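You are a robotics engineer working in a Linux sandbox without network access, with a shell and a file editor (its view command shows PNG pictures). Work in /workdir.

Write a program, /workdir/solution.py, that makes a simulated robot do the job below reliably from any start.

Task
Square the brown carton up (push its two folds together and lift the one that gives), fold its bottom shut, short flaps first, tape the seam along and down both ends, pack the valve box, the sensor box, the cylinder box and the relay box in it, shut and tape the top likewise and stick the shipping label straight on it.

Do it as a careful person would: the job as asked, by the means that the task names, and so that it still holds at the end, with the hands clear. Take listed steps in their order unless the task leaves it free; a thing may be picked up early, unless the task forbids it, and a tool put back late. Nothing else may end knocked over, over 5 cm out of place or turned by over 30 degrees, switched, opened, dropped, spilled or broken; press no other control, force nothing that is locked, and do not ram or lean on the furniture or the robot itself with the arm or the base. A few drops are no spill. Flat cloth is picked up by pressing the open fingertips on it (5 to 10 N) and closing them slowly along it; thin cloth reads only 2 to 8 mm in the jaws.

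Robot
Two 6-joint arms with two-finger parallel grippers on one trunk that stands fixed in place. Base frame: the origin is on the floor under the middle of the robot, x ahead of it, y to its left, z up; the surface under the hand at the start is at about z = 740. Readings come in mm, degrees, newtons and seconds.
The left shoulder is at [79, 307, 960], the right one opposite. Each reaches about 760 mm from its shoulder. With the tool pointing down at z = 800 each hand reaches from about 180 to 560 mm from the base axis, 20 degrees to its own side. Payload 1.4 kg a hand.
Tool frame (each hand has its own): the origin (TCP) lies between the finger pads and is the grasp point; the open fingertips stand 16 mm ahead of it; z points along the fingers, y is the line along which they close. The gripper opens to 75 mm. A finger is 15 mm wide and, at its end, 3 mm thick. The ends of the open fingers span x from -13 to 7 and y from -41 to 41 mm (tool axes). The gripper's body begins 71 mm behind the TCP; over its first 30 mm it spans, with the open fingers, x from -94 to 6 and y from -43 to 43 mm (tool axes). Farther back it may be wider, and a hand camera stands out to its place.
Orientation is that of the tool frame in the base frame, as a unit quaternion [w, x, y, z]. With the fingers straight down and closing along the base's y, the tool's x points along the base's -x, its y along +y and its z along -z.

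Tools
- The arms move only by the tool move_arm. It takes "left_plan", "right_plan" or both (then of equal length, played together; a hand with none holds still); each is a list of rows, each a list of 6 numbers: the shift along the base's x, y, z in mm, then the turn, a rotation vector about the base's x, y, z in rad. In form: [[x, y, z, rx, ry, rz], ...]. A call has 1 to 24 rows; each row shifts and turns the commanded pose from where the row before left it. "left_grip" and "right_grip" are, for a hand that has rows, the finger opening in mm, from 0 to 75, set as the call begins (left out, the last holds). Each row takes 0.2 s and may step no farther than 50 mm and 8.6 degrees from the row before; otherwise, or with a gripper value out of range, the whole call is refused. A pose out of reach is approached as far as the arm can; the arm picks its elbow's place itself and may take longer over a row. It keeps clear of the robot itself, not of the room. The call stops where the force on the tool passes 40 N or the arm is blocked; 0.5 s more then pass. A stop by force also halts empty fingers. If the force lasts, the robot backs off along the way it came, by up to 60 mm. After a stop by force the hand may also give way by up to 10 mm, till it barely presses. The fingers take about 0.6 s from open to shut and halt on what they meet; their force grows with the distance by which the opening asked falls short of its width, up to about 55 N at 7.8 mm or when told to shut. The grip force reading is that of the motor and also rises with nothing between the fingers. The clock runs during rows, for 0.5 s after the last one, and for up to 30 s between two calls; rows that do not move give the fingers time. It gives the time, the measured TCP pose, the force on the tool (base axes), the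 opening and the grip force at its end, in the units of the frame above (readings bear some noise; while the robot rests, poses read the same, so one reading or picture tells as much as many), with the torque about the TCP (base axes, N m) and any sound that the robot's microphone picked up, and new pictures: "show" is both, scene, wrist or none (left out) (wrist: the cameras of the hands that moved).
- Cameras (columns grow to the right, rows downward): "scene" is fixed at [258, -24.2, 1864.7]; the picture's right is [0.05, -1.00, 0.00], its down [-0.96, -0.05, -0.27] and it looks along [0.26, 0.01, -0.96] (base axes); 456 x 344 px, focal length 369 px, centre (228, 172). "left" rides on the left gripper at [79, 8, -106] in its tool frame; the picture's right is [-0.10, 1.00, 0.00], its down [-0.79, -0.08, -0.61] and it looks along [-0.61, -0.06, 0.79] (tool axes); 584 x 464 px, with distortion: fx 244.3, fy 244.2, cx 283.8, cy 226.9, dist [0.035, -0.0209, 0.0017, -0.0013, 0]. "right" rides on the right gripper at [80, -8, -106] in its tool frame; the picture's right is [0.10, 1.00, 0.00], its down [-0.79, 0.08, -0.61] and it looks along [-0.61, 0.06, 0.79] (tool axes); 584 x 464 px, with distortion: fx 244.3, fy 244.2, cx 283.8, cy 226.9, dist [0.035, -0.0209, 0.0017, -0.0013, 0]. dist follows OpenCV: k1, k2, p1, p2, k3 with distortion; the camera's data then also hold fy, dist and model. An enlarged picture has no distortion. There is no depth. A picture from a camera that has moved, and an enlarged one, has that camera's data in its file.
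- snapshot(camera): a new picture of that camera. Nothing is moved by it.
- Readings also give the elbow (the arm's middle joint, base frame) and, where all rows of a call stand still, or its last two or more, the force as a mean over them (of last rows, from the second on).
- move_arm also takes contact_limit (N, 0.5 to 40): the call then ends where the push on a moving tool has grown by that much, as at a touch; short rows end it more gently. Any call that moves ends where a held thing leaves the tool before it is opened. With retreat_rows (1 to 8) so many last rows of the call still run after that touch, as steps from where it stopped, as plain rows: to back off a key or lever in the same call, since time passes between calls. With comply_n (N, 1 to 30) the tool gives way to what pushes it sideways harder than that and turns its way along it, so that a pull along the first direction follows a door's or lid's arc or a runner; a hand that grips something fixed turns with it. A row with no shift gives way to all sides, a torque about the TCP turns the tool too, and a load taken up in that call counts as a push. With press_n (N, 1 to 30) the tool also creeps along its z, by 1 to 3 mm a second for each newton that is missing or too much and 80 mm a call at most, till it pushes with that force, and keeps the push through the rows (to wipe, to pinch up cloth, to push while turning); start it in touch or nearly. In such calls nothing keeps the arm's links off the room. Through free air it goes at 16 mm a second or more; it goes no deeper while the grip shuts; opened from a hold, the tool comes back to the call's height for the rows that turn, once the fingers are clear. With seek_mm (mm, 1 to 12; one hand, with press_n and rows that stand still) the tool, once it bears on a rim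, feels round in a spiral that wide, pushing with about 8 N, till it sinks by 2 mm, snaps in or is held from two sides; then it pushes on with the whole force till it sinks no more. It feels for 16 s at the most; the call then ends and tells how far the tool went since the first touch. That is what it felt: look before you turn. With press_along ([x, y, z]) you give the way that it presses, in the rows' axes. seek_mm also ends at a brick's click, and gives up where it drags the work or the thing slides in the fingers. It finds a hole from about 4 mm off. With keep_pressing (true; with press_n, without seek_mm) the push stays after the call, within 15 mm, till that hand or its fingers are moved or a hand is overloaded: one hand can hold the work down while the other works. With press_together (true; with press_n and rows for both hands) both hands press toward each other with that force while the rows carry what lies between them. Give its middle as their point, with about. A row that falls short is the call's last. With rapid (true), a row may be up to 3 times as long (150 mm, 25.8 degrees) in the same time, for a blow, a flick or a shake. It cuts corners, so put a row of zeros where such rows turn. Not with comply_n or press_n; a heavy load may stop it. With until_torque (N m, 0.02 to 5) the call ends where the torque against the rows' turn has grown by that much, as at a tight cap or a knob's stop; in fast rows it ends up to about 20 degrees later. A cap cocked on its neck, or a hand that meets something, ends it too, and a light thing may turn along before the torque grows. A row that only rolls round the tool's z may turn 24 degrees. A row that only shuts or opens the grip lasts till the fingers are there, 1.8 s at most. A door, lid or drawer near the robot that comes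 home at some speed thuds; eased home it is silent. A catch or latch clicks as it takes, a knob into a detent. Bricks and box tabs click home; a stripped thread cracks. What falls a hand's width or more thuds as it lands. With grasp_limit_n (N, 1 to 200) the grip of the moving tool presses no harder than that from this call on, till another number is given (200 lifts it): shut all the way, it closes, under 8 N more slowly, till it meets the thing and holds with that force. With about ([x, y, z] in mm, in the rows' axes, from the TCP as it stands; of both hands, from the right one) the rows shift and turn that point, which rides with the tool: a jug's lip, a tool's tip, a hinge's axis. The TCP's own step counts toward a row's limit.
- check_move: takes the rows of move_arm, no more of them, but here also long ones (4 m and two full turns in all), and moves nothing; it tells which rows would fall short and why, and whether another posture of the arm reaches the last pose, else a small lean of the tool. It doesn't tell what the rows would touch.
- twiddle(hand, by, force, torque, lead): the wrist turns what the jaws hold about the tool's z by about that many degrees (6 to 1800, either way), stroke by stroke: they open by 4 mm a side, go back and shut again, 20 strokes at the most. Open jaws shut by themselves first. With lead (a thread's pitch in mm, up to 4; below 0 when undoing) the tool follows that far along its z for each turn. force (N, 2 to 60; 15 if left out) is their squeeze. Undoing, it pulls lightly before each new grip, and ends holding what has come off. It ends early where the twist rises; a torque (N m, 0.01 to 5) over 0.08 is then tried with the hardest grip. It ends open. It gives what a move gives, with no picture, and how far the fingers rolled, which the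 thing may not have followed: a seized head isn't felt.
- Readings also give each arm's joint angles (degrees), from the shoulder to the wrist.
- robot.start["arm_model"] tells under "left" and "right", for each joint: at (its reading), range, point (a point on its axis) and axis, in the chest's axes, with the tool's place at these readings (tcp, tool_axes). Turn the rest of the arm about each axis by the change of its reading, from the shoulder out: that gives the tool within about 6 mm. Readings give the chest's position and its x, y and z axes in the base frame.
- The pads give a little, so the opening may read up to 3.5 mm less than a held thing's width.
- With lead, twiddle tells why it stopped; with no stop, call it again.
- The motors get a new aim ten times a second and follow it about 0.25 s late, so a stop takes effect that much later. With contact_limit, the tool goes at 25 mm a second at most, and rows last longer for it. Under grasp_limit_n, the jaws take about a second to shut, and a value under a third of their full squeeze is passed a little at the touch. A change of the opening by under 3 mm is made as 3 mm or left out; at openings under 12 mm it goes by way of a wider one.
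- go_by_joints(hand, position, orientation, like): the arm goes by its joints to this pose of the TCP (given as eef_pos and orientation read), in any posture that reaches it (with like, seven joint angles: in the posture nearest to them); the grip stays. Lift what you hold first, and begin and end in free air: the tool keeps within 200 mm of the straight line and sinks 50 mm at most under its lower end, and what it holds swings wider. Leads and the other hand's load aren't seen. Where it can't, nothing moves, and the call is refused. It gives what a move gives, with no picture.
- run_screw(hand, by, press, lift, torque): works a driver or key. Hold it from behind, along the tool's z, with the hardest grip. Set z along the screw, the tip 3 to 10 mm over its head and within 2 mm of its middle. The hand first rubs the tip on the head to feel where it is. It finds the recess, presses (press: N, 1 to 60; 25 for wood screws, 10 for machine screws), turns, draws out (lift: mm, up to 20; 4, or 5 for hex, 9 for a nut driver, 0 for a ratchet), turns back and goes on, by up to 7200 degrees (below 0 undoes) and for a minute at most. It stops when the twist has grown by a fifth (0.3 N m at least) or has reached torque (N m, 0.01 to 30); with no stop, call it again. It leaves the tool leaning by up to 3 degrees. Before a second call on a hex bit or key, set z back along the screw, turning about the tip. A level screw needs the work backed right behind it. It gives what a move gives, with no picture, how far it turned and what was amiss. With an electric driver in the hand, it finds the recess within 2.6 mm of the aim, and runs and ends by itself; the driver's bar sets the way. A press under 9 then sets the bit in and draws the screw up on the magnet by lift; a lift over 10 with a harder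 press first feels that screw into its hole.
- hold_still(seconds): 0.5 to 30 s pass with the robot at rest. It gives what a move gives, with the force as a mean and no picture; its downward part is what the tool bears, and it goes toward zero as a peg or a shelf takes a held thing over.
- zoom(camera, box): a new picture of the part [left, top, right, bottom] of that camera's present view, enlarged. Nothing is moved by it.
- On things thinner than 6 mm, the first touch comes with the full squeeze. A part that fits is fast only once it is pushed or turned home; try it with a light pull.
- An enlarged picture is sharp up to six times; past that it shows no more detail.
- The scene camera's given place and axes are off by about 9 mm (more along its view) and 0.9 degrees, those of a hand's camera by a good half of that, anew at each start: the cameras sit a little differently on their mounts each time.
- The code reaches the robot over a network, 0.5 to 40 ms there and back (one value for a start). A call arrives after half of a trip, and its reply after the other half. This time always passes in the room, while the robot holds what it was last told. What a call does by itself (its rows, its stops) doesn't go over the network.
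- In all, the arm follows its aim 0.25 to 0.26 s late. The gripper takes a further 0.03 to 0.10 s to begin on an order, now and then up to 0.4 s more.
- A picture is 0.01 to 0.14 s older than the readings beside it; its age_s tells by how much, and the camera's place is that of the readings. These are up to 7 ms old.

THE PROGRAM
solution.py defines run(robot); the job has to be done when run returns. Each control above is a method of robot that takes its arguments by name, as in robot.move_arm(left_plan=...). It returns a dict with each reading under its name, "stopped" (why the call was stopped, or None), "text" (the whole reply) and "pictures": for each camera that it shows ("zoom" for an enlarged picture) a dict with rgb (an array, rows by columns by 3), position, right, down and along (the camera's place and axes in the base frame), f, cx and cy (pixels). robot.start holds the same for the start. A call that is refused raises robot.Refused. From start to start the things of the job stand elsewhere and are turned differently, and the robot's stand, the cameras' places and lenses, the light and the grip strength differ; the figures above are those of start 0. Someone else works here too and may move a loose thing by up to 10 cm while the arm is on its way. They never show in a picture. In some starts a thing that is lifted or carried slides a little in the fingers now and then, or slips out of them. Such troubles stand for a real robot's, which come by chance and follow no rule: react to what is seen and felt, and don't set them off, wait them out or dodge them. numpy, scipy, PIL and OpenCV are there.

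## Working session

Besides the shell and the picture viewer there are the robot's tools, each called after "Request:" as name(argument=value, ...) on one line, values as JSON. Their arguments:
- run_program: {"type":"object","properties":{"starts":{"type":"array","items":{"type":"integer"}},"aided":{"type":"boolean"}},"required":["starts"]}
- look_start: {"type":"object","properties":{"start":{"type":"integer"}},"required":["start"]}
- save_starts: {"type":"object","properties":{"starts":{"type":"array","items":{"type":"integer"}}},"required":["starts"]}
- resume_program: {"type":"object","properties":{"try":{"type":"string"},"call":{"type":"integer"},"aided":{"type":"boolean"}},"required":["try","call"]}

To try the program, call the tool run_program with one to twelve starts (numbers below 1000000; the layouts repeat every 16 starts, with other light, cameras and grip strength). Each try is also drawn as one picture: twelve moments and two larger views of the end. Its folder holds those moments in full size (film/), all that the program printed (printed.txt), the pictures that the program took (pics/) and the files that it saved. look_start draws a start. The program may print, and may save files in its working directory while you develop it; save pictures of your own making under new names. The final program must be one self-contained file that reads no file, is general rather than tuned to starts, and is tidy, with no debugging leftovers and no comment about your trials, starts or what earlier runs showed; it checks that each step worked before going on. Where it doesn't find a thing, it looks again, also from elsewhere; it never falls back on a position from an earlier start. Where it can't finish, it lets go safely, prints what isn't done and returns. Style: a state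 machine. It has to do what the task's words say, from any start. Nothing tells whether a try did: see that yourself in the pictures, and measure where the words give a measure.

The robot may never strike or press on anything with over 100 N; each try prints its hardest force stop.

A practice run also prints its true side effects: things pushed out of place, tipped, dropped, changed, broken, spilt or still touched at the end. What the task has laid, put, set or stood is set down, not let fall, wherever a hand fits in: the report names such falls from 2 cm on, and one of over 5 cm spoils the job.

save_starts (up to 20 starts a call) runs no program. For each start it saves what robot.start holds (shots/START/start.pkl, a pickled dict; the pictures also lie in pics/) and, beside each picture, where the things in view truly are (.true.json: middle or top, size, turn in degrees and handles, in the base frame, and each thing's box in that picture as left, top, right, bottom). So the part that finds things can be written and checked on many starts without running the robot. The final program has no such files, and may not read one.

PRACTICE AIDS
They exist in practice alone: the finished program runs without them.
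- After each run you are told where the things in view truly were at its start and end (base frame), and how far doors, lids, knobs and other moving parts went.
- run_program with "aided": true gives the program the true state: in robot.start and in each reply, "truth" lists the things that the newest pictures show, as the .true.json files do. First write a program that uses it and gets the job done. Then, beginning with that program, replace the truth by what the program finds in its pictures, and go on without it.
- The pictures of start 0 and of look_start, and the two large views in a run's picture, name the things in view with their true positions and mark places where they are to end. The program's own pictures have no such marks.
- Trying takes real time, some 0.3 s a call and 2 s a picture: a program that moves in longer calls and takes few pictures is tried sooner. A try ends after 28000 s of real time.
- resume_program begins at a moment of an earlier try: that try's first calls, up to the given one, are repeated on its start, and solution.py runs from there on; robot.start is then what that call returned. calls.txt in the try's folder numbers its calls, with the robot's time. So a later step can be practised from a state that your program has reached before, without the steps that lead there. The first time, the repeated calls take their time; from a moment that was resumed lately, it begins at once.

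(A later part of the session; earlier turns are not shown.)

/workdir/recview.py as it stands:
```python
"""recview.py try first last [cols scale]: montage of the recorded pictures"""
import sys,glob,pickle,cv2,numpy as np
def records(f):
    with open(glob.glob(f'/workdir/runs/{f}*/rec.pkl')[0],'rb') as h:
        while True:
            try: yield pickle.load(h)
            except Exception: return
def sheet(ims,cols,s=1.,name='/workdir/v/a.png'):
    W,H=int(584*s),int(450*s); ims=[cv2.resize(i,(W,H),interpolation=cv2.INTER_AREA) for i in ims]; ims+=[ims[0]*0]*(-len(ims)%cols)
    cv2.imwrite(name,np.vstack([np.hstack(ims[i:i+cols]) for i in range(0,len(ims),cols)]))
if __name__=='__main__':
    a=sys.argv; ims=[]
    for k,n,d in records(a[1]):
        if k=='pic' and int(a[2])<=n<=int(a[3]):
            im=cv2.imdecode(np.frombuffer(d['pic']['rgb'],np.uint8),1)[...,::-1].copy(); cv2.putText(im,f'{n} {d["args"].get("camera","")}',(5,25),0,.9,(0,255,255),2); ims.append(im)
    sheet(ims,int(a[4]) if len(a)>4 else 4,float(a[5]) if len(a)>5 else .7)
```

View /workdir/v/a.png

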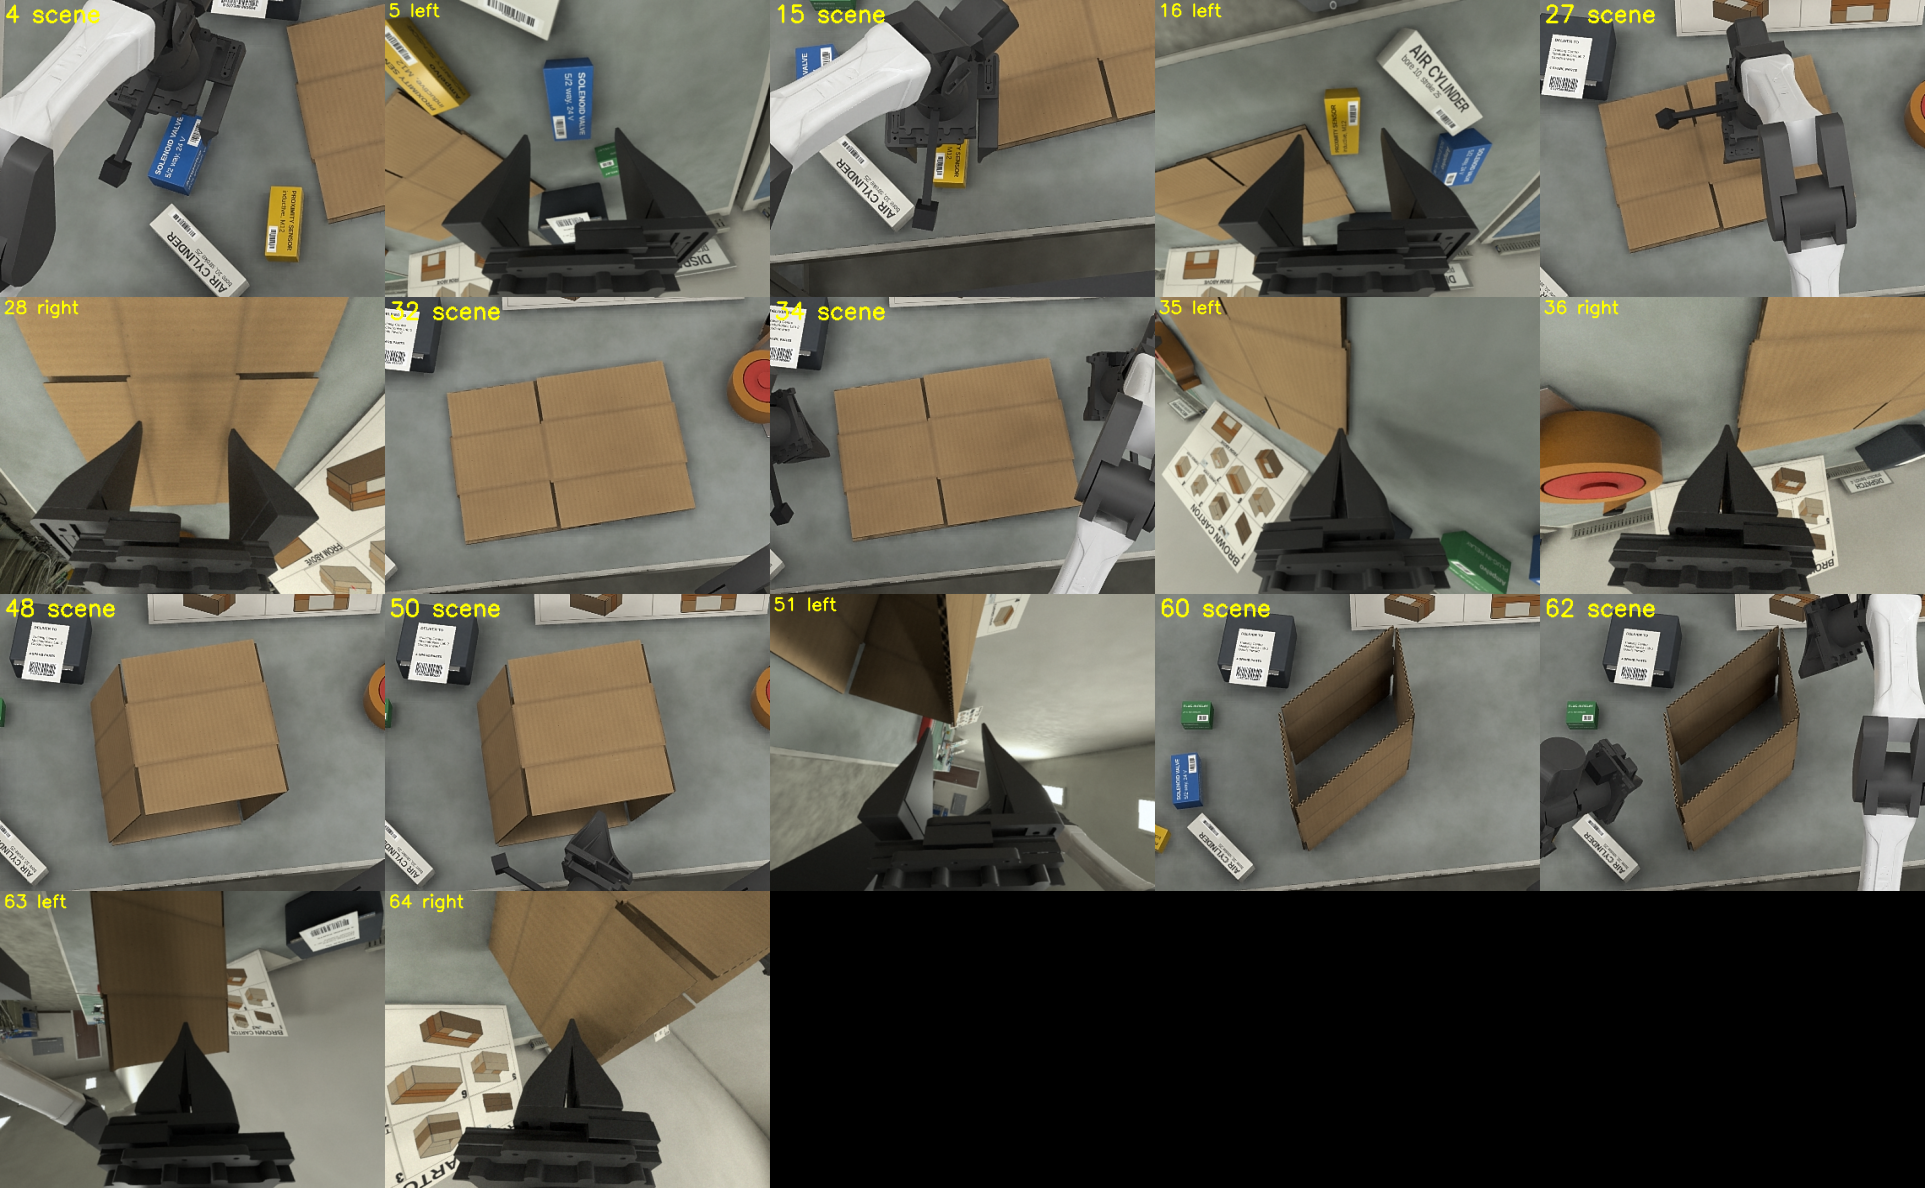

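```bash
cd /workdir; export OMP_NUM_THREADS=1 OPENBLAS_NUM_THREADS=1; cat > data.py <<'EOF'
import pickle,cv2,glob,numpy as np
from recview import records,sheet
def dec(p): return {**p,'rgb':cv2.imdecode(np.frombuffer(p['rgb'],np.uint8),1)}
SURVEYS=(0,3,4,6,7,8,9,10,11,12,13,15)
def survey(n):
    r,t=pickle.load(open(f'/workdir/runs/049_start{n}/rec.pkl','rb'))
    for x in r: x['pic']=dec(x['pic'])
    return r,t
EOF
cat > t.py <<'EOF'
from data import *
ims=[];H=[]
for n in SURVEYS:
    r,t=survey(n); print(n,[(x['tag'],x['camera'][0]) for x in r[3:]])
    for x in r:
        L=np.log(cv2.GaussianBlur(x['pic']['rgb'].astype(np.float32),(0,0),.7)+6); c=np.stack([L[...,0]-L[...,1],L[...,2]-L[...,1]],-1)
        g=(np.abs(c).max(-1)<.22)&(L[...,1]>np.log(70)); m=np.median(c[g],0); c=c-m
        H.append(np.histogram2d(c[...,1].ravel(),c[...,0].ravel(),(450,600),[[-2,1],[-2,2]])[0])
        if x['tag']=='start' or x is r[-1]: print('   ',x['camera'],m.round(2),np.exp(np.median(L[...,1][g])).round(),end='')
    print()
h=np.log1p(sum(H)); im=cv2.applyColorMap(np.uint8(h/h.max()*255),cv2.COLORMAP_TURBO); im=cv2.resize(im,None,fx=2,fy=2)
for k in np.arange(-2,2.1,.5):
    p=int((k+2)*300); cv2.line(im,(p,0),(p,900),(128,128,128)); cv2.line(im,(0,p),(1200,p),(128,128,128)); cv2.putText(im,f'r{k}',(p+2,14),0,.5,(255,255,255)); cv2.putText(im,f'b{k}',(2,p-3),0,.5,(255,255,255))
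cv2.imwrite('v/a.png',im)
EOF
python3 t.py
```

```text
0 [('park', 's'), ('park', 'l'), ('park', 'r'), ('park', 'z'), ('park', 'z')]
    scene [-0.04 -0.03] 123.0    right [ 0.01 -0.06] 127.0    left [-0.03 -0.01] 128.0    zoom [-0.06 -0.03] 111.0
3 [('park', 's'), ('park', 'l'), ('park', 'r'), ('park', 'z'), ('park', 'z'), ('near', 'l'), ('near', 'r'), ('folds', 'l'), ('folds', 'r')]
    scene [ 0.04 -0.05] 136.0    right [ 0.06 -0.08] 146.0    left [ 0.02 -0.06] 142.0    right [ 0.06 -0.08] 162.0
4 [('park', 's'), ('park', 'l'), ('park', 'r'), ('park', 'z'), ('park', 'z')]
    scene [-0.   -0.05] 134.0    right [ 0.05 -0.1 ] 125.0    left [-0.07  0.05] 110.0    zoom [-0.03 -0.04] 128.0
6 [('park', 's'), ('park', 'l'), ('park', 'r'), ('park', 'z'), ('park', 'z'), ('near', 'l'), ('near', 'r'), ('folds', 'l'), ('folds', 'r')]
    scene [-0.   -0.08] 155.0    right [ 0.   -0.06] 165.0    left [-0.   -0.04] 137.0    right [-0.01 -0.06] 162.0
7 [('park', 's'), ('park', 'l'), ('park', 'r'), ('park', 'z'), ('park', 'z')]
    scene [-0.06  0.01] 129.0    right [-0.06 -0.01] 127.0    left [-0.04  0.  ] 108.0    zoom [-0.09  0.03] 101.0
8 [('park', 's'), ('park', 'l'), ('park', 'r'), ('park', 'z'), ('park', 'z')]
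    scene [-0.02 -0.03] 128.0    right [-0.01 -0.06] 143.0    left [-0.09  0.06] 108.0    zoom [-0.06 -0.02] 118.0
9 [('park', 's'), ('park', 'l'), ('park', 'r'), ('park', 'z'), ('park', 'z'), ('near', 'l'), ('near', 'r'), ('folds', 'l'), ('folds', 'r')]
    scene [ 0.   -0.05] 134.0    right [-0.02 -0.09] 138.0    left [-0.04 -0.08] 123.0    right [-0.03 -0.08] 159.0
10 [('park', 's'), ('park', 'l'), ('park', 'r'), ('park', 'z'), ('park', 'z')]
    scene [ 0.01 -0.06] 146.0    right [ 0.02 -0.08] 140.0    left [ 0.02 -0.06] 143.0    zoom [-0.01 -0.06] 144.0
11 [('park', 's'), ('park', 'l'), ('park', 'r'), ('park', 'z'), ('park', 'z'), ('near', 'l'), ('near', 'r'), ('folds', 'l'), ('folds', 'r')]
    scene [-0.03 -0.07] 124.0    right [-0.01 -0.08] 119.0    left [-0.16 -0.01] 124.0    right [-0.01 -0.08] 141.0
12 [('park', 's'), ('park', 'l'), ('park', 'r')]
    scene [ 0.09 -0.1 ] 150.0    right [ 0.04 -0.08] 137.0    left [ 0.02 -0.07] 120.0    right [ 0.06 -0.11] 128.0
13 [('park', 's'), ('park', 'l'), ('park', 'r'), ('park', 'z'), ('park', 'z')]
    scene [ 0.06 -0.08] 137.0    right [ 0.04 -0.07] 151.0    left [-0.   -0.05] 117.0    zoom [ 0.03 -0.08] 132.0
15 [('park', 's'), ('park', 'l'), ('park', 'r'), ('park', 'z'), ('park', 'z')]
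    scene [ 0.01 -0.06] 151.0    right [ 0.   -0.04] 161.0    left [ 0.01 -0.03] 160.0    zoom [-0.01 -0.06] 155.0
```

View /workdir/v/a.png

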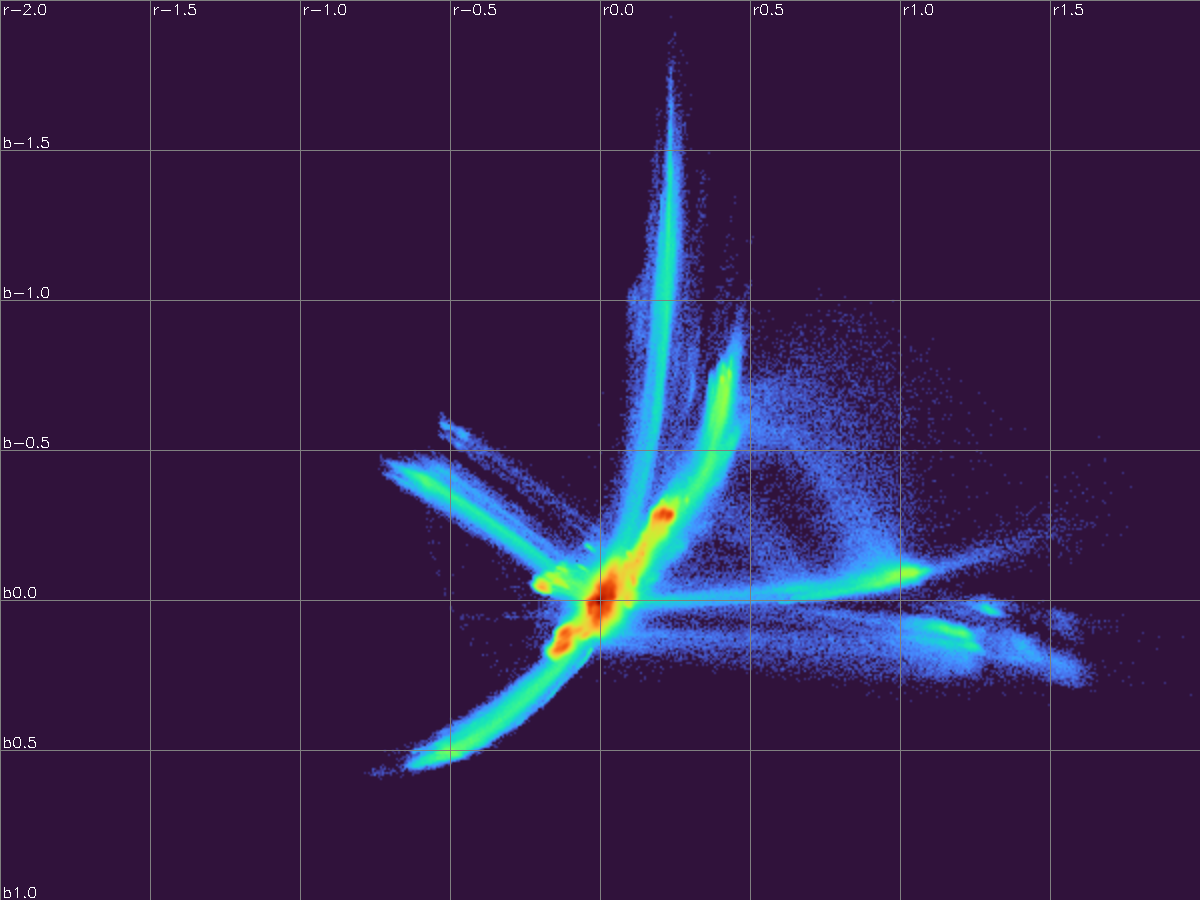

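```bash
cd /workdir && ls && wc -l src/*.py && cat src/a_geometry.py src/b_arms.py
```

```text
__pycache__
data.py
dry.py
ed.py
facts.py
harness.py
lay.py
laymap.py
layouts.pkl
log.txt
mont.py
old
pics
rect.py
recview.py
runs
shape.py
shots
show.sh
solution.py
src
start0
t.py
topview.py
truth.py
v
why.py
  122 src/a_geometry.py
  206 src/b_arms.py
  199 src/c_things.py
  192 src/d_room.py
  326 src/e_strokes.py
    1 src/f_eyes.py
  512 src/g_job.py
 1558 total
import copy
import itertools
from collections import Counter
from typing import Callable, NamedTuple

import cv2
import numpy as np
from scipy.spatial.transform import Rotation

# ---------------------------------------------------------------- geometry (mm, base frame)

rad, deg, norm = np.radians, np.degrees, np.linalg.norm
ZERO = np.zeros(3)
AHEAD, LEFTWARD, UP = np.eye(3)
TABLE = 740.0


class Trouble(Exception):
    """A step did not work."""


def require(condition, complaint):
    if not condition:
        raise Trouble(complaint)


def vec(*a):
    return np.array(a, float)


def unit(v):
    return np.asarray(v, float) / norm(v)


def level(v):
    return unit(vec(v[0], v[1], 0))


def cross(a, b):
    return vec(a[1] * b[2] - a[2] * b[1], a[2] * b[0] - a[0] * b[2], a[0] * b[1] - a[1] * b[0])


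def wrap(angle, period=2 * np.pi):
    return (angle + period / 2) % period - period / 2


def heading(v):
    return np.arctan2(v[1], v[0])


def toward(a, b, degrees):
    """The direction a, turned by that many degrees toward b, which stands square to it."""
    return np.cos(rad(degrees)) * a + np.sin(rad(degrees)) * b


def rot(turn):
    return cv2.Rodrigues(np.asarray(turn, float))[0]


def rx(a):
    c, s = np.cos(a), np.sin(a)
    return np.array([[1, 0, 0], [0, c, -s], [0, s, c]])


def ry(a):
    c, s = np.cos(a), np.sin(a)
    return np.array([[c, 0, s], [0, 1, 0], [-s, 0, c]])


def rz(a):
    c, s = np.cos(a), np.sin(a)
    return np.array([[c, -s, 0], [s, c, 0], [0, 0, 1]])


def pose(p=ZERO, R=None):
    T = np.eye(4)
    T[:3, 3] = p
    if R is not None:
        T[:3, :3] = R
    return T


def frame(p, z, x=None, y=None):
    """The pose at p with that z, and its x (or y) as near as can be to the one given."""
    z = unit(z)
    x = cross(y, z) if x is None else x
    x = unit(x - z * (x @ z))
    return pose(p, np.column_stack([x, cross(z, x), z]))


def inv(T):
    return pose(-T[:3, :3].T @ T[:3, 3], T[:3, :3].T)


def apply(T, p):
    return np.asarray(p, float) @ T[:3, :3].T + T[:3, 3]


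def shifted(T, d):
    return pose(T[:3, 3] + d, T[:3, :3])


def turned(T, turn, about):
    return pose(about, rot(turn)) @ pose(-about) @ T


def turn_between(A, B):
    return Rotation.from_matrix(B[:3, :3] @ A[:3, :3].T).as_rotvec()


def blend(A, B, t):
    return pose(A[:3, 3] + t * (B[:3, 3] - A[:3, 3]), rot(t * turn_between(A, B)) @ A[:3, :3])


def span(A, B, mm, degrees):
    """How many steps of that size lie between two poses."""
    return max(norm(B[:3, 3] - A[:3, 3]) / mm, deg(norm(turn_between(A, B))) / degrees)


def fractions(steps):
    n = max(1, int(np.ceil(steps)))
    return np.arange(1, n + 1) / n
from a_geometry import *
# ---------------------------------------------------------------- the arms

SIDE = {"left": 1.0, "right": -1.0}
OTHER = {"left": "right", "right": "left"}
Q_LOW = rad([-148, -88, 2, -88, 2, -118])
Q_HIGH = rad([173, 118, 175, 88, 178, 118])
UPPER, FORE, FORE_BEND, WRIST = 264.0, np.hypot(245, 60), np.arctan2(60, 245), 74.0
TCP_OFFSET = vec(44, 0, 166.3)
TOOL_AT_ZERO = ry(np.pi / 2)
TIP = vec(0, 0, 16)
STIFFNESS = vec(80, 80, 80, 10, 10, 10)  # N m per rad
FRICTION_LAG = rad([0.2, 0.75, 0.65, 0.62, 0.44, 0.4])


def chain(hand, q):
    """Elbow, two wrist points and the tool pose for six joint angles."""
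    s = SIDE[hand]
    R = rz(-s * q[0])
    shoulder = vec(60, 300 * s, 960) + 20 * R[:, 0]
    R = R @ ry(q[1])
    elbow = shoulder + UPPER * R[:, 2]
    R = R @ ry(q[2] - np.pi / 2)
    wrist = elbow + R @ vec(245, 0, 60)
    R = R @ ry(q[3])
    knuckle = wrist + WRIST * R[:, 0]
    R = R @ rz(s * (q[4] - np.pi / 2)) @ rx(-s * q[5]) @ TOOL_AT_ZERO
    return elbow, wrist, knuckle, pose(knuckle + R @ TCP_OFFSET, R)


def fk(hand, q):
    return chain(hand, q)[-1]


def ik(hand, T):
    """Joint angles for a tool pose, and their distance (rad) from the nearest limit; below 0 is out of reach."""
    s = SIDE[hand]
    w = T[:3, 3] - T[:3, :3] @ TCP_OFFSET - vec(60, 300 * s, 960)
    swing = heading(w)
    M = rz(-swing) @ T[:3, :3] @ TOOL_AT_ZERO.T
    pitch = wrap(np.arctan2(-M[2, 0], M[0, 0]) - np.pi / 2) + np.pi / 2
    yaw = np.arcsin(min(1, max(-1, M[1, 0])))
    roll = np.arctan2(-M[1, 2], M[1, 1])
    r = np.hypot(w[0], w[1]) - 20 - WRIST * np.cos(pitch)
    z = w[2] + WRIST * np.sin(pitch)
    c = (r * r + z * z - UPPER ** 2 - FORE ** 2) / (2 * UPPER * FORE)
    bend = np.arccos(min(1, max(-1, c)))
    lean = np.arctan2(r, z) - np.arctan2(FORE * np.sin(bend), UPPER + FORE * np.cos(bend))
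    elbow = bend + FORE_BEND
    q = vec(-s * swing, lean, elbow, pitch - lean - elbow + np.pi / 2, np.pi / 2 + s * yaw, -s * roll)
    return q, min((q - Q_LOW).min(), (Q_HIGH - q).min(), 0.5 * (bend - 0.25) if c < 1 else 0.875 - c)


def jacobian(hand, q, point):
    """Motion (mm per rad of each joint) of a point given in the tool frame."""
    s = SIDE[hand]
    elbow, wrist, knuckle, T = chain(hand, q)
    base, R = vec(60, 300 * s, 960), rz(-s * q[0])
    axes = [-s * UP, R[:, 1], R[:, 1], R[:, 1], s * cross(knuckle - wrist, R[:, 1]) / WRIST, -s * T[:3, 2]]
    return np.cross(axes, apply(T, point) - [base, base + 20 * R[:, 0], elbow, wrist, knuckle, knuckle]).T


def fingertips(p, z, x=None, y=None):
    """The tool pose that has the fingertips at p."""
    return frame(p, z, x, y) @ pose(-TIP)


class Push(NamedTuple):
    """A tool pose, with the force that a point of the tool is to exert there."""
    pose: np.ndarray
    force: np.ndarray = ZERO
    at: np.ndarray = TIP


def as_push(goal):
    return goal if isinstance(goal, Push) else Push(goal)


def placed(W, way):
    return [Push(W @ goal.pose, W[:3, :3] @ goal.force, goal.at) for goal in map(as_push, way)]


class Arms:
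    """Drives the soft arms, allowing for their joints' offsets, give and friction."""

    def __init__(self, robot):
        self.robot = robot
        self.offset = {h: np.zeros(6) for h in SIDE}
        self.lead = {h: np.zeros(6) for h in SIDE}
        self.trim = {h: np.zeros(6) for h in SIDE}
        self.weight = {h: (0.0, ZERO) for h in SIDE}
        self.reply = robot.start
        self.sent, self.goal = {}, {}
        for hand in SIDE:
            self.start_afresh(hand)

    def reading(self, hand):
        w, x, y, z = self.reply[hand + "_orientation"]
        return pose(self.reply[hand + "_eef_pos"], Rotation.from_quat([x, y, z, w]).as_matrix())

    def angles(self, hand):
        return rad(np.delete(self.reply[hand + "_joint angles"], 2))

    def q(self, hand):
        return self.angles(hand) + self.offset[hand]

    def now(self, hand):
        return fk(hand, self.q(hand))

    def tip(self, hand):
        return apply(self.now(hand), TIP)

    def opening(self, hand):
        return self.reply[hand + "_opening"]

    def aim(self, hand):
        return self.goal[hand].pose

    def lag(self, hand):
        """What the hand's working point falls short of its goal."""
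        goal = self.goal[hand]
        return apply(goal.pose, goal.at) - apply(self.now(hand), goal.at)

    def start_afresh(self, hand):
        """Takes it that the hand, free of outside force, has got to where it was told."""
        self.sent[hand] = fk(hand, ik(hand, self.reading(hand))[0] + self.lead[hand])
        self.ease(hand)

    def ease(self, hand):
        self.goal[hand] = Push(self.now(hand))

    def give(self, hand, q, force, at):
        """How far the joints give under that force."""
        return jacobian(hand, q, at).T @ force / 1000 / STIFFNESS

    def allowance(self, hand, q):
        newtons, at = self.weight[hand]
        return self.give(hand, q, newtons * UP, at) + self.lead[hand] + self.trim[hand] - self.offset[hand]

    def exerted(self, hand, at=TIP):
        """The force that this point of the tool exerts, from how far the joints have given."""
        q = self.q(hand)
        given = ik(hand, self.sent[hand])[0] - self.allowance(hand, q) - q
        return np.linalg.lstsq(np.array([self.give(hand, q, e, at) / FRICTION_LAG for e in np.eye(3)]).T, given / FRICTION_LAG, rcond=None)[0]

    def command(self, hand, goal):
        """The pose to ask for, so that the tool gets to the goal."""
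        q, margin = ik(hand, goal.pose)
        before, margin_before = ik(hand, self.aim(hand))
        require(margin > min(margin_before, 0) - 0.05, f"the {hand} arm cannot reach")
        self.lead[hand] = np.clip(self.lead[hand] + 8 * (q - before), -FRICTION_LAG, FRICTION_LAG)
        self.goal[hand] = goal
        q = np.clip(q + self.give(hand, q, goal.force, goal.at) + self.allowance(hand, q), Q_LOW, Q_HIGH)
        q[2] = max(q[2], FORE_BEND + 0.2)
        return fk(hand, q)

    def play(self, paths, grip=None, rapid=False, **options):
        """Plays goals, a row for each, both hands in step."""
        limit = (90, 24) if rapid else (49, 8.4)
        rows = {h: [] for h in paths}
        sent, kept = dict(self.sent), (dict(self.goal), dict(self.lead))
        try:
            for k in range(max(map(len, paths.values()))):
                asked = {h: self.command(h, as_push(path[min(k, len(path) - 1)])) for h, path in paths.items()}
                n = len(fractions(max(span(sent[h], asked[h], *limit) for h in paths)))
                for h, T in asked.items():
                    rows[h] += [(np.r_[T[:3, 3] - sent[h][:3, 3], turn_between(sent[h], T)] / n).tolist()] * n
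                sent.update(asked)
        except Trouble:
            self.goal, self.lead = kept
            raise
        self.sent = sent
        options.update({h + "_grip": float(opening) for h, opening in (grip or {}).items()}, **({"rapid": True} if rapid else {}))
        self.heard = ""
        for first in range(0, max(map(len, rows.values())), 24):
            self.reply = self.robot.move_arm(**{h + "_plan": r[first:first + 24] for h, r in rows.items()}, **options)
            text = self.reply["text"]
            self.heard += "".join(line for line in text.splitlines() if line.startswith("heard"))
            if self.reply["stopped"] or "out of reach" in text:
                for hand in paths:
                    self.lead[hand] = np.zeros(6)
                    self.start_afresh(hand)
                raise Trouble(f"the arm was stopped ({self.reply['stopped'] or 'out of reach'})")

    def move(self, goals, mm=30, degrees=6, **options):
        """Moves straight through the goals, by about that much a row."""
        goals = {h: [as_push(g) for g in (way if isinstance(way, list) else [way])] for h, way in goals.items()}
        paths = {h: [self.goal[h]] for h in goals}
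        for k in range(max(map(len, goals.values()))):
            legs = {h: (paths[h][-1], way[min(k, len(way) - 1)]) for h, way in goals.items()}
            steps = max(max(span(a.pose, b.pose, mm, degrees), norm(b.force - a.force) / 5) for a, b in legs.values())
            for h, (a, b) in legs.items():
                at = b.at if b.force.any() else a.at
                paths[h] += [Push(blend(a.pose, b.pose, t), a.force + t * (b.force - a.force), at) for t in fractions(steps)[:-1]] + [b]
        self.play({h: path[1:] for h, path in paths.items()}, **options)

    def grip(self, hand, opening, newtons=200):
        self.play({hand: [self.goal[hand]]}, {hand: opening}, grasp_limit_n=newtons)
        return self.opening(hand)

    def settle(self, goals, within=2.5):
        """Goes on to goals close by, taking out what the hands, in free air, fell short of their last ones."""
        for hand in goals:
            self.trim[hand] = self.trim[hand] + np.clip(ik(hand, self.sent[hand])[0] - self.allowance(hand, self.q(hand)) - self.q(hand), -0.03, 0.03)
        if any(span(self.now(h), way[-1].pose, within, within / 2) > 1 for h, way in goals.items()):
            self.move(goals)
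```

```bash
cd /workdir && cat src/c_things.py src/f_eyes.py
```

```text
from b_arms import *
# ---------------------------------------------------------------- the things

HALF_LENGTH, HALF_WIDTH, HALF_HEIGHT, BOARD, FLAP = 110.0, 75.0, 52.4, 3.4, 76.2
HINGE = {"left": 47.2, "right": 47.2, "front": 50.6, "back": 50.6}
TOP, BOTTOM = 1, -1
FLAPS = list(itertools.product(HINGE, (TOP, BOTTOM)))
BOXES = {"valve box": ("blue", 85, 45, 36), "cylinder box": ("white", 125, 34, 32),
         "sensor box": ("yellow", 80, 36, 28), "relay box": ("green", 50, 40, 34)}
ROLLER, ROLLER_RADIUS = vec(141, -50, 0), 12.5
LABEL = vec(52, 32, 0.2)


class Part(NamedTuple):
    """A block, or a drum round its z."""
    name: str
    colour: str
    pose: np.ndarray
    half: np.ndarray
    drum: bool = False


class Thing:
    """What is known of a thing: its pose, the angles of its moving parts and, in a hand, its pose in the tool frame."""
    name, balance = "", ZERO

    def __init__(self):
        self.T, self.angles = None, np.zeros(0)
        self.hand, self.grasp = None, None

    @property
    def p(self):
        return self.T[:3, 3]

    @property
    def yaw(self):
        return heading(self.T[:3, 0])

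    def at(self, T):
        twin = copy.copy(self)
        twin.T, twin.angles = T, self.angles.copy()
        return twin

    def parts(self):
        raise NotImplementedError

    def blocks(self):
        return [(f"{self.name} {part.name}", self.T @ part.pose, part.half) for part in self.parts()]

    def balls(self):
        """Its shape in its own frame, as balls (x, y, z, radius)."""
        found = []
        for part in self.parts():
            radius = max(part.half.min(), 12)
            rows = [np.linspace(-1, 1, len(fractions(h / radius - 0.2))) * max(h - radius, 0) for h in part.half]
            found += [[*p, 1.15 * radius] for p in apply(part.pose, list(itertools.product(*rows)))]
        return np.array(found)


class Carton(Thing):
    """x runs to the left wall, y to the back wall, z to the top; the angles are the walls' and then the flaps'."""
    name = "carton"

    def __init__(self):
        super().__init__()
        self.angles = rad([2.0] + [0.0] * len(FLAPS))

    @property
    def squareness(self):
        return deg(self.angles[0])

    @property
    def quarters(self):
        """How it is rolled: 0 upright, 1 on its front wall, 2 bottom up, 3 on its back wall."""
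        return round(np.arctan2(self.T[2, 1], self.T[2, 2]) / (np.pi / 2)) % 4

    def flap(self, wall, end):
        return deg(self.angles[1 + FLAPS.index((wall, end))])

    def set_flaps(self, walls, end, degrees):
        self.angles[[1 + FLAPS.index((wall, end)) for wall in walls]] = rad(degrees)

    def parts(self):
        c, s = np.cos(self.angles[0]), np.sin(self.angles[0])
        walls = {"left": (HALF_LENGTH * AHEAD, vec(s, c, 0), HALF_WIDTH), "right": (-HALF_LENGTH * AHEAD, vec(-s, -c, 0), HALF_WIDTH),
                 "front": (HALF_WIDTH * vec(c, -s, 0), -LEFTWARD, HALF_LENGTH), "back": (HALF_WIDTH * vec(-c, s, 0), LEFTWARD, HALF_LENGTH)}
        parts = []
        for wall, (middle, out, half) in walls.items():
            plate = pose(middle + out * BOARD / 2, np.column_stack([cross(UP, out), UP, out]))
            parts.append(Part(f"{wall} wall", "brown", plate, vec(half, HINGE[wall], BOARD / 2)))
            for end in (TOP, BOTTOM):
                R = rx(-end * rad(self.flap(wall, end)))
                swung = pose(end * (HINGE[wall] * LEFTWARD + FLAP / 2 * R[:, 1]), R)
                parts.append(Part(f"{wall} flap {end}", "brown", plate @ swung, vec(half - 3, FLAP / 2, BOARD / 2)))
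        return parts

    def resting(self, xy, yaw, quarters, lift=0.0):
        """Its pose there, so rolled, with its lowest edge that far over the table."""
        roll = quarters * np.pi / 2
        depth = max(HALF_HEIGHT * np.cos(roll), -(HINGE["front"] + FLAP) * np.cos(roll))
        depth += (HALF_WIDTH * np.sin(self.angles[0]) + BOARD) * abs(np.sin(roll))
        return pose(vec(xy[0], xy[1], TABLE + depth + lift), rz(yaw) @ rx(roll))

    def flight(self, spot):
        """Its poses from here to the spot, rolling on by a quarter."""
        swing = wrap(heading(spot[:3, 0]) - self.yaw)
        steps = [(t, 14) for t in np.linspace(0, 1, 7)] + [(1, -4)]
        return [self.resting(self.p + t * (spot[:3, 3] - self.p), self.yaw + t * swing, self.quarters + t, lift) for t, lift in steps]

    def opened(self, degrees):
        """The carton on the same front wall, with its short walls raised so far."""
        def front(angle):
            return HALF_WIDTH * vec(np.cos(angle), -np.sin(angle), 0)
        twin = self.at(self.T @ pose(front(self.angles[0]) - front(rad(degrees))))
        twin.angles[0] = rad(degrees)
        return twin

    def lid(self):
        """The work frame in the middle of its upper end."""
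        return pose(self.p + HALF_HEIGHT * UP, rz(self.yaw))

    def fold(self):
        """The work frame on the table under its left fold, while it lies on its front wall."""
        p = self.p + (HALF_LENGTH + HALF_WIDTH * np.cos(self.angles[0])) * self.T[:3, 0]
        return pose(vec(p[0], p[1], TABLE), rz(self.yaw))


class Box(Thing):
    """Once it is packed, stowed is its pose in the frame of the carton's lid."""
    squeeze, weight = 25, 0.9

    def __init__(self, name):
        super().__init__()
        self.name, self.colour, self.half = name, BOXES[name][0], vec(*BOXES[name][1:]) / 2
        self.stowed = None

    @property
    def width(self):
        return 2 * self.half[1]

    def parts(self):
        return [Part("", self.colour, pose(), self.half)]

    def hold(self, x):
        return vec(x, 0, max(self.half[2] - 7, 25 - self.half[2]))

    def holds(self):
        """Where the TCP may take it, the best first."""
        return [self.hold(x) for x in (0, -20, 20) if abs(x) < self.half[0] - 15]


class Gun(Thing):
    """x runs from the handle to the roller; it lies with z up."""
    name, squeeze, weight, width, balance = "tape gun", 200, 4.2, 24.0, vec(15, 0, 0)

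    def parts(self):
        return [Part("roll", "orange", pose(vec(37, 9.5, 0)), vec(53, 53, 24), True),
                Part("hub", "red", pose(vec(37, 9.5, 1)), vec(36, 36, 25), True),
                Part("handle", "red", pose(vec(-90.5, -17, 0)), vec(62.5, 12, 16)),
                Part("roller", "dark", pose(ROLLER), vec(ROLLER_RADIUS, ROLLER_RADIUS, 26), True),
                Part("blade", "", pose(vec(112, -28, 0)), vec(20, 9, 27))]

    def holds(self):
        return [vec(-64, -17, -6), vec(-85, -17, -6)]


class Feeder(Thing):
    """x runs from the label's free end to the back."""
    name = "feeder"

    def parts(self):
        return [Part("", "dark", pose(), vec(59, 60, 37.4))]


class Label(Thing):
    """x runs away from its free end."""
    name, weight, width = "label", 0.0, 0.0

    def parts(self):
        return [Part("", "white", pose(), LABEL)]


class World:
    """The things, the table's near and left edges and the foot of the board at its back."""

    def __init__(self):
        self.carton, self.gun, self.feeder, self.label = Carton(), Gun(), Feeder(), Label()
        self.boxes = [Box(name) for name in BOXES]
        self.things = [self.carton, self.gun, self.feeder, self.label, *self.boxes]
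        self.near, self.left, self.board = 0.0, 0.0, None

    def held(self, hand):
        return next((thing for thing in self.things if thing.hand == hand), None)

    def blocks(self):
        blocks = [("table", pose(vec(700, 0, TABLE - 100)), vec(520, 1500, 100)), ("chest", pose(vec(0, 0, 680)), vec(155, 450, 200))]
        if self.board is not None:
            blocks.append(("board", self.board @ pose(R=ry(rad(15))) @ pose(vec(50, 0, 200)), vec(50, 240, 200)))
        return blocks + [block for thing in self.things if thing.T is not None and not thing.hand for block in thing.blocks()]
from e_strokes import *
```

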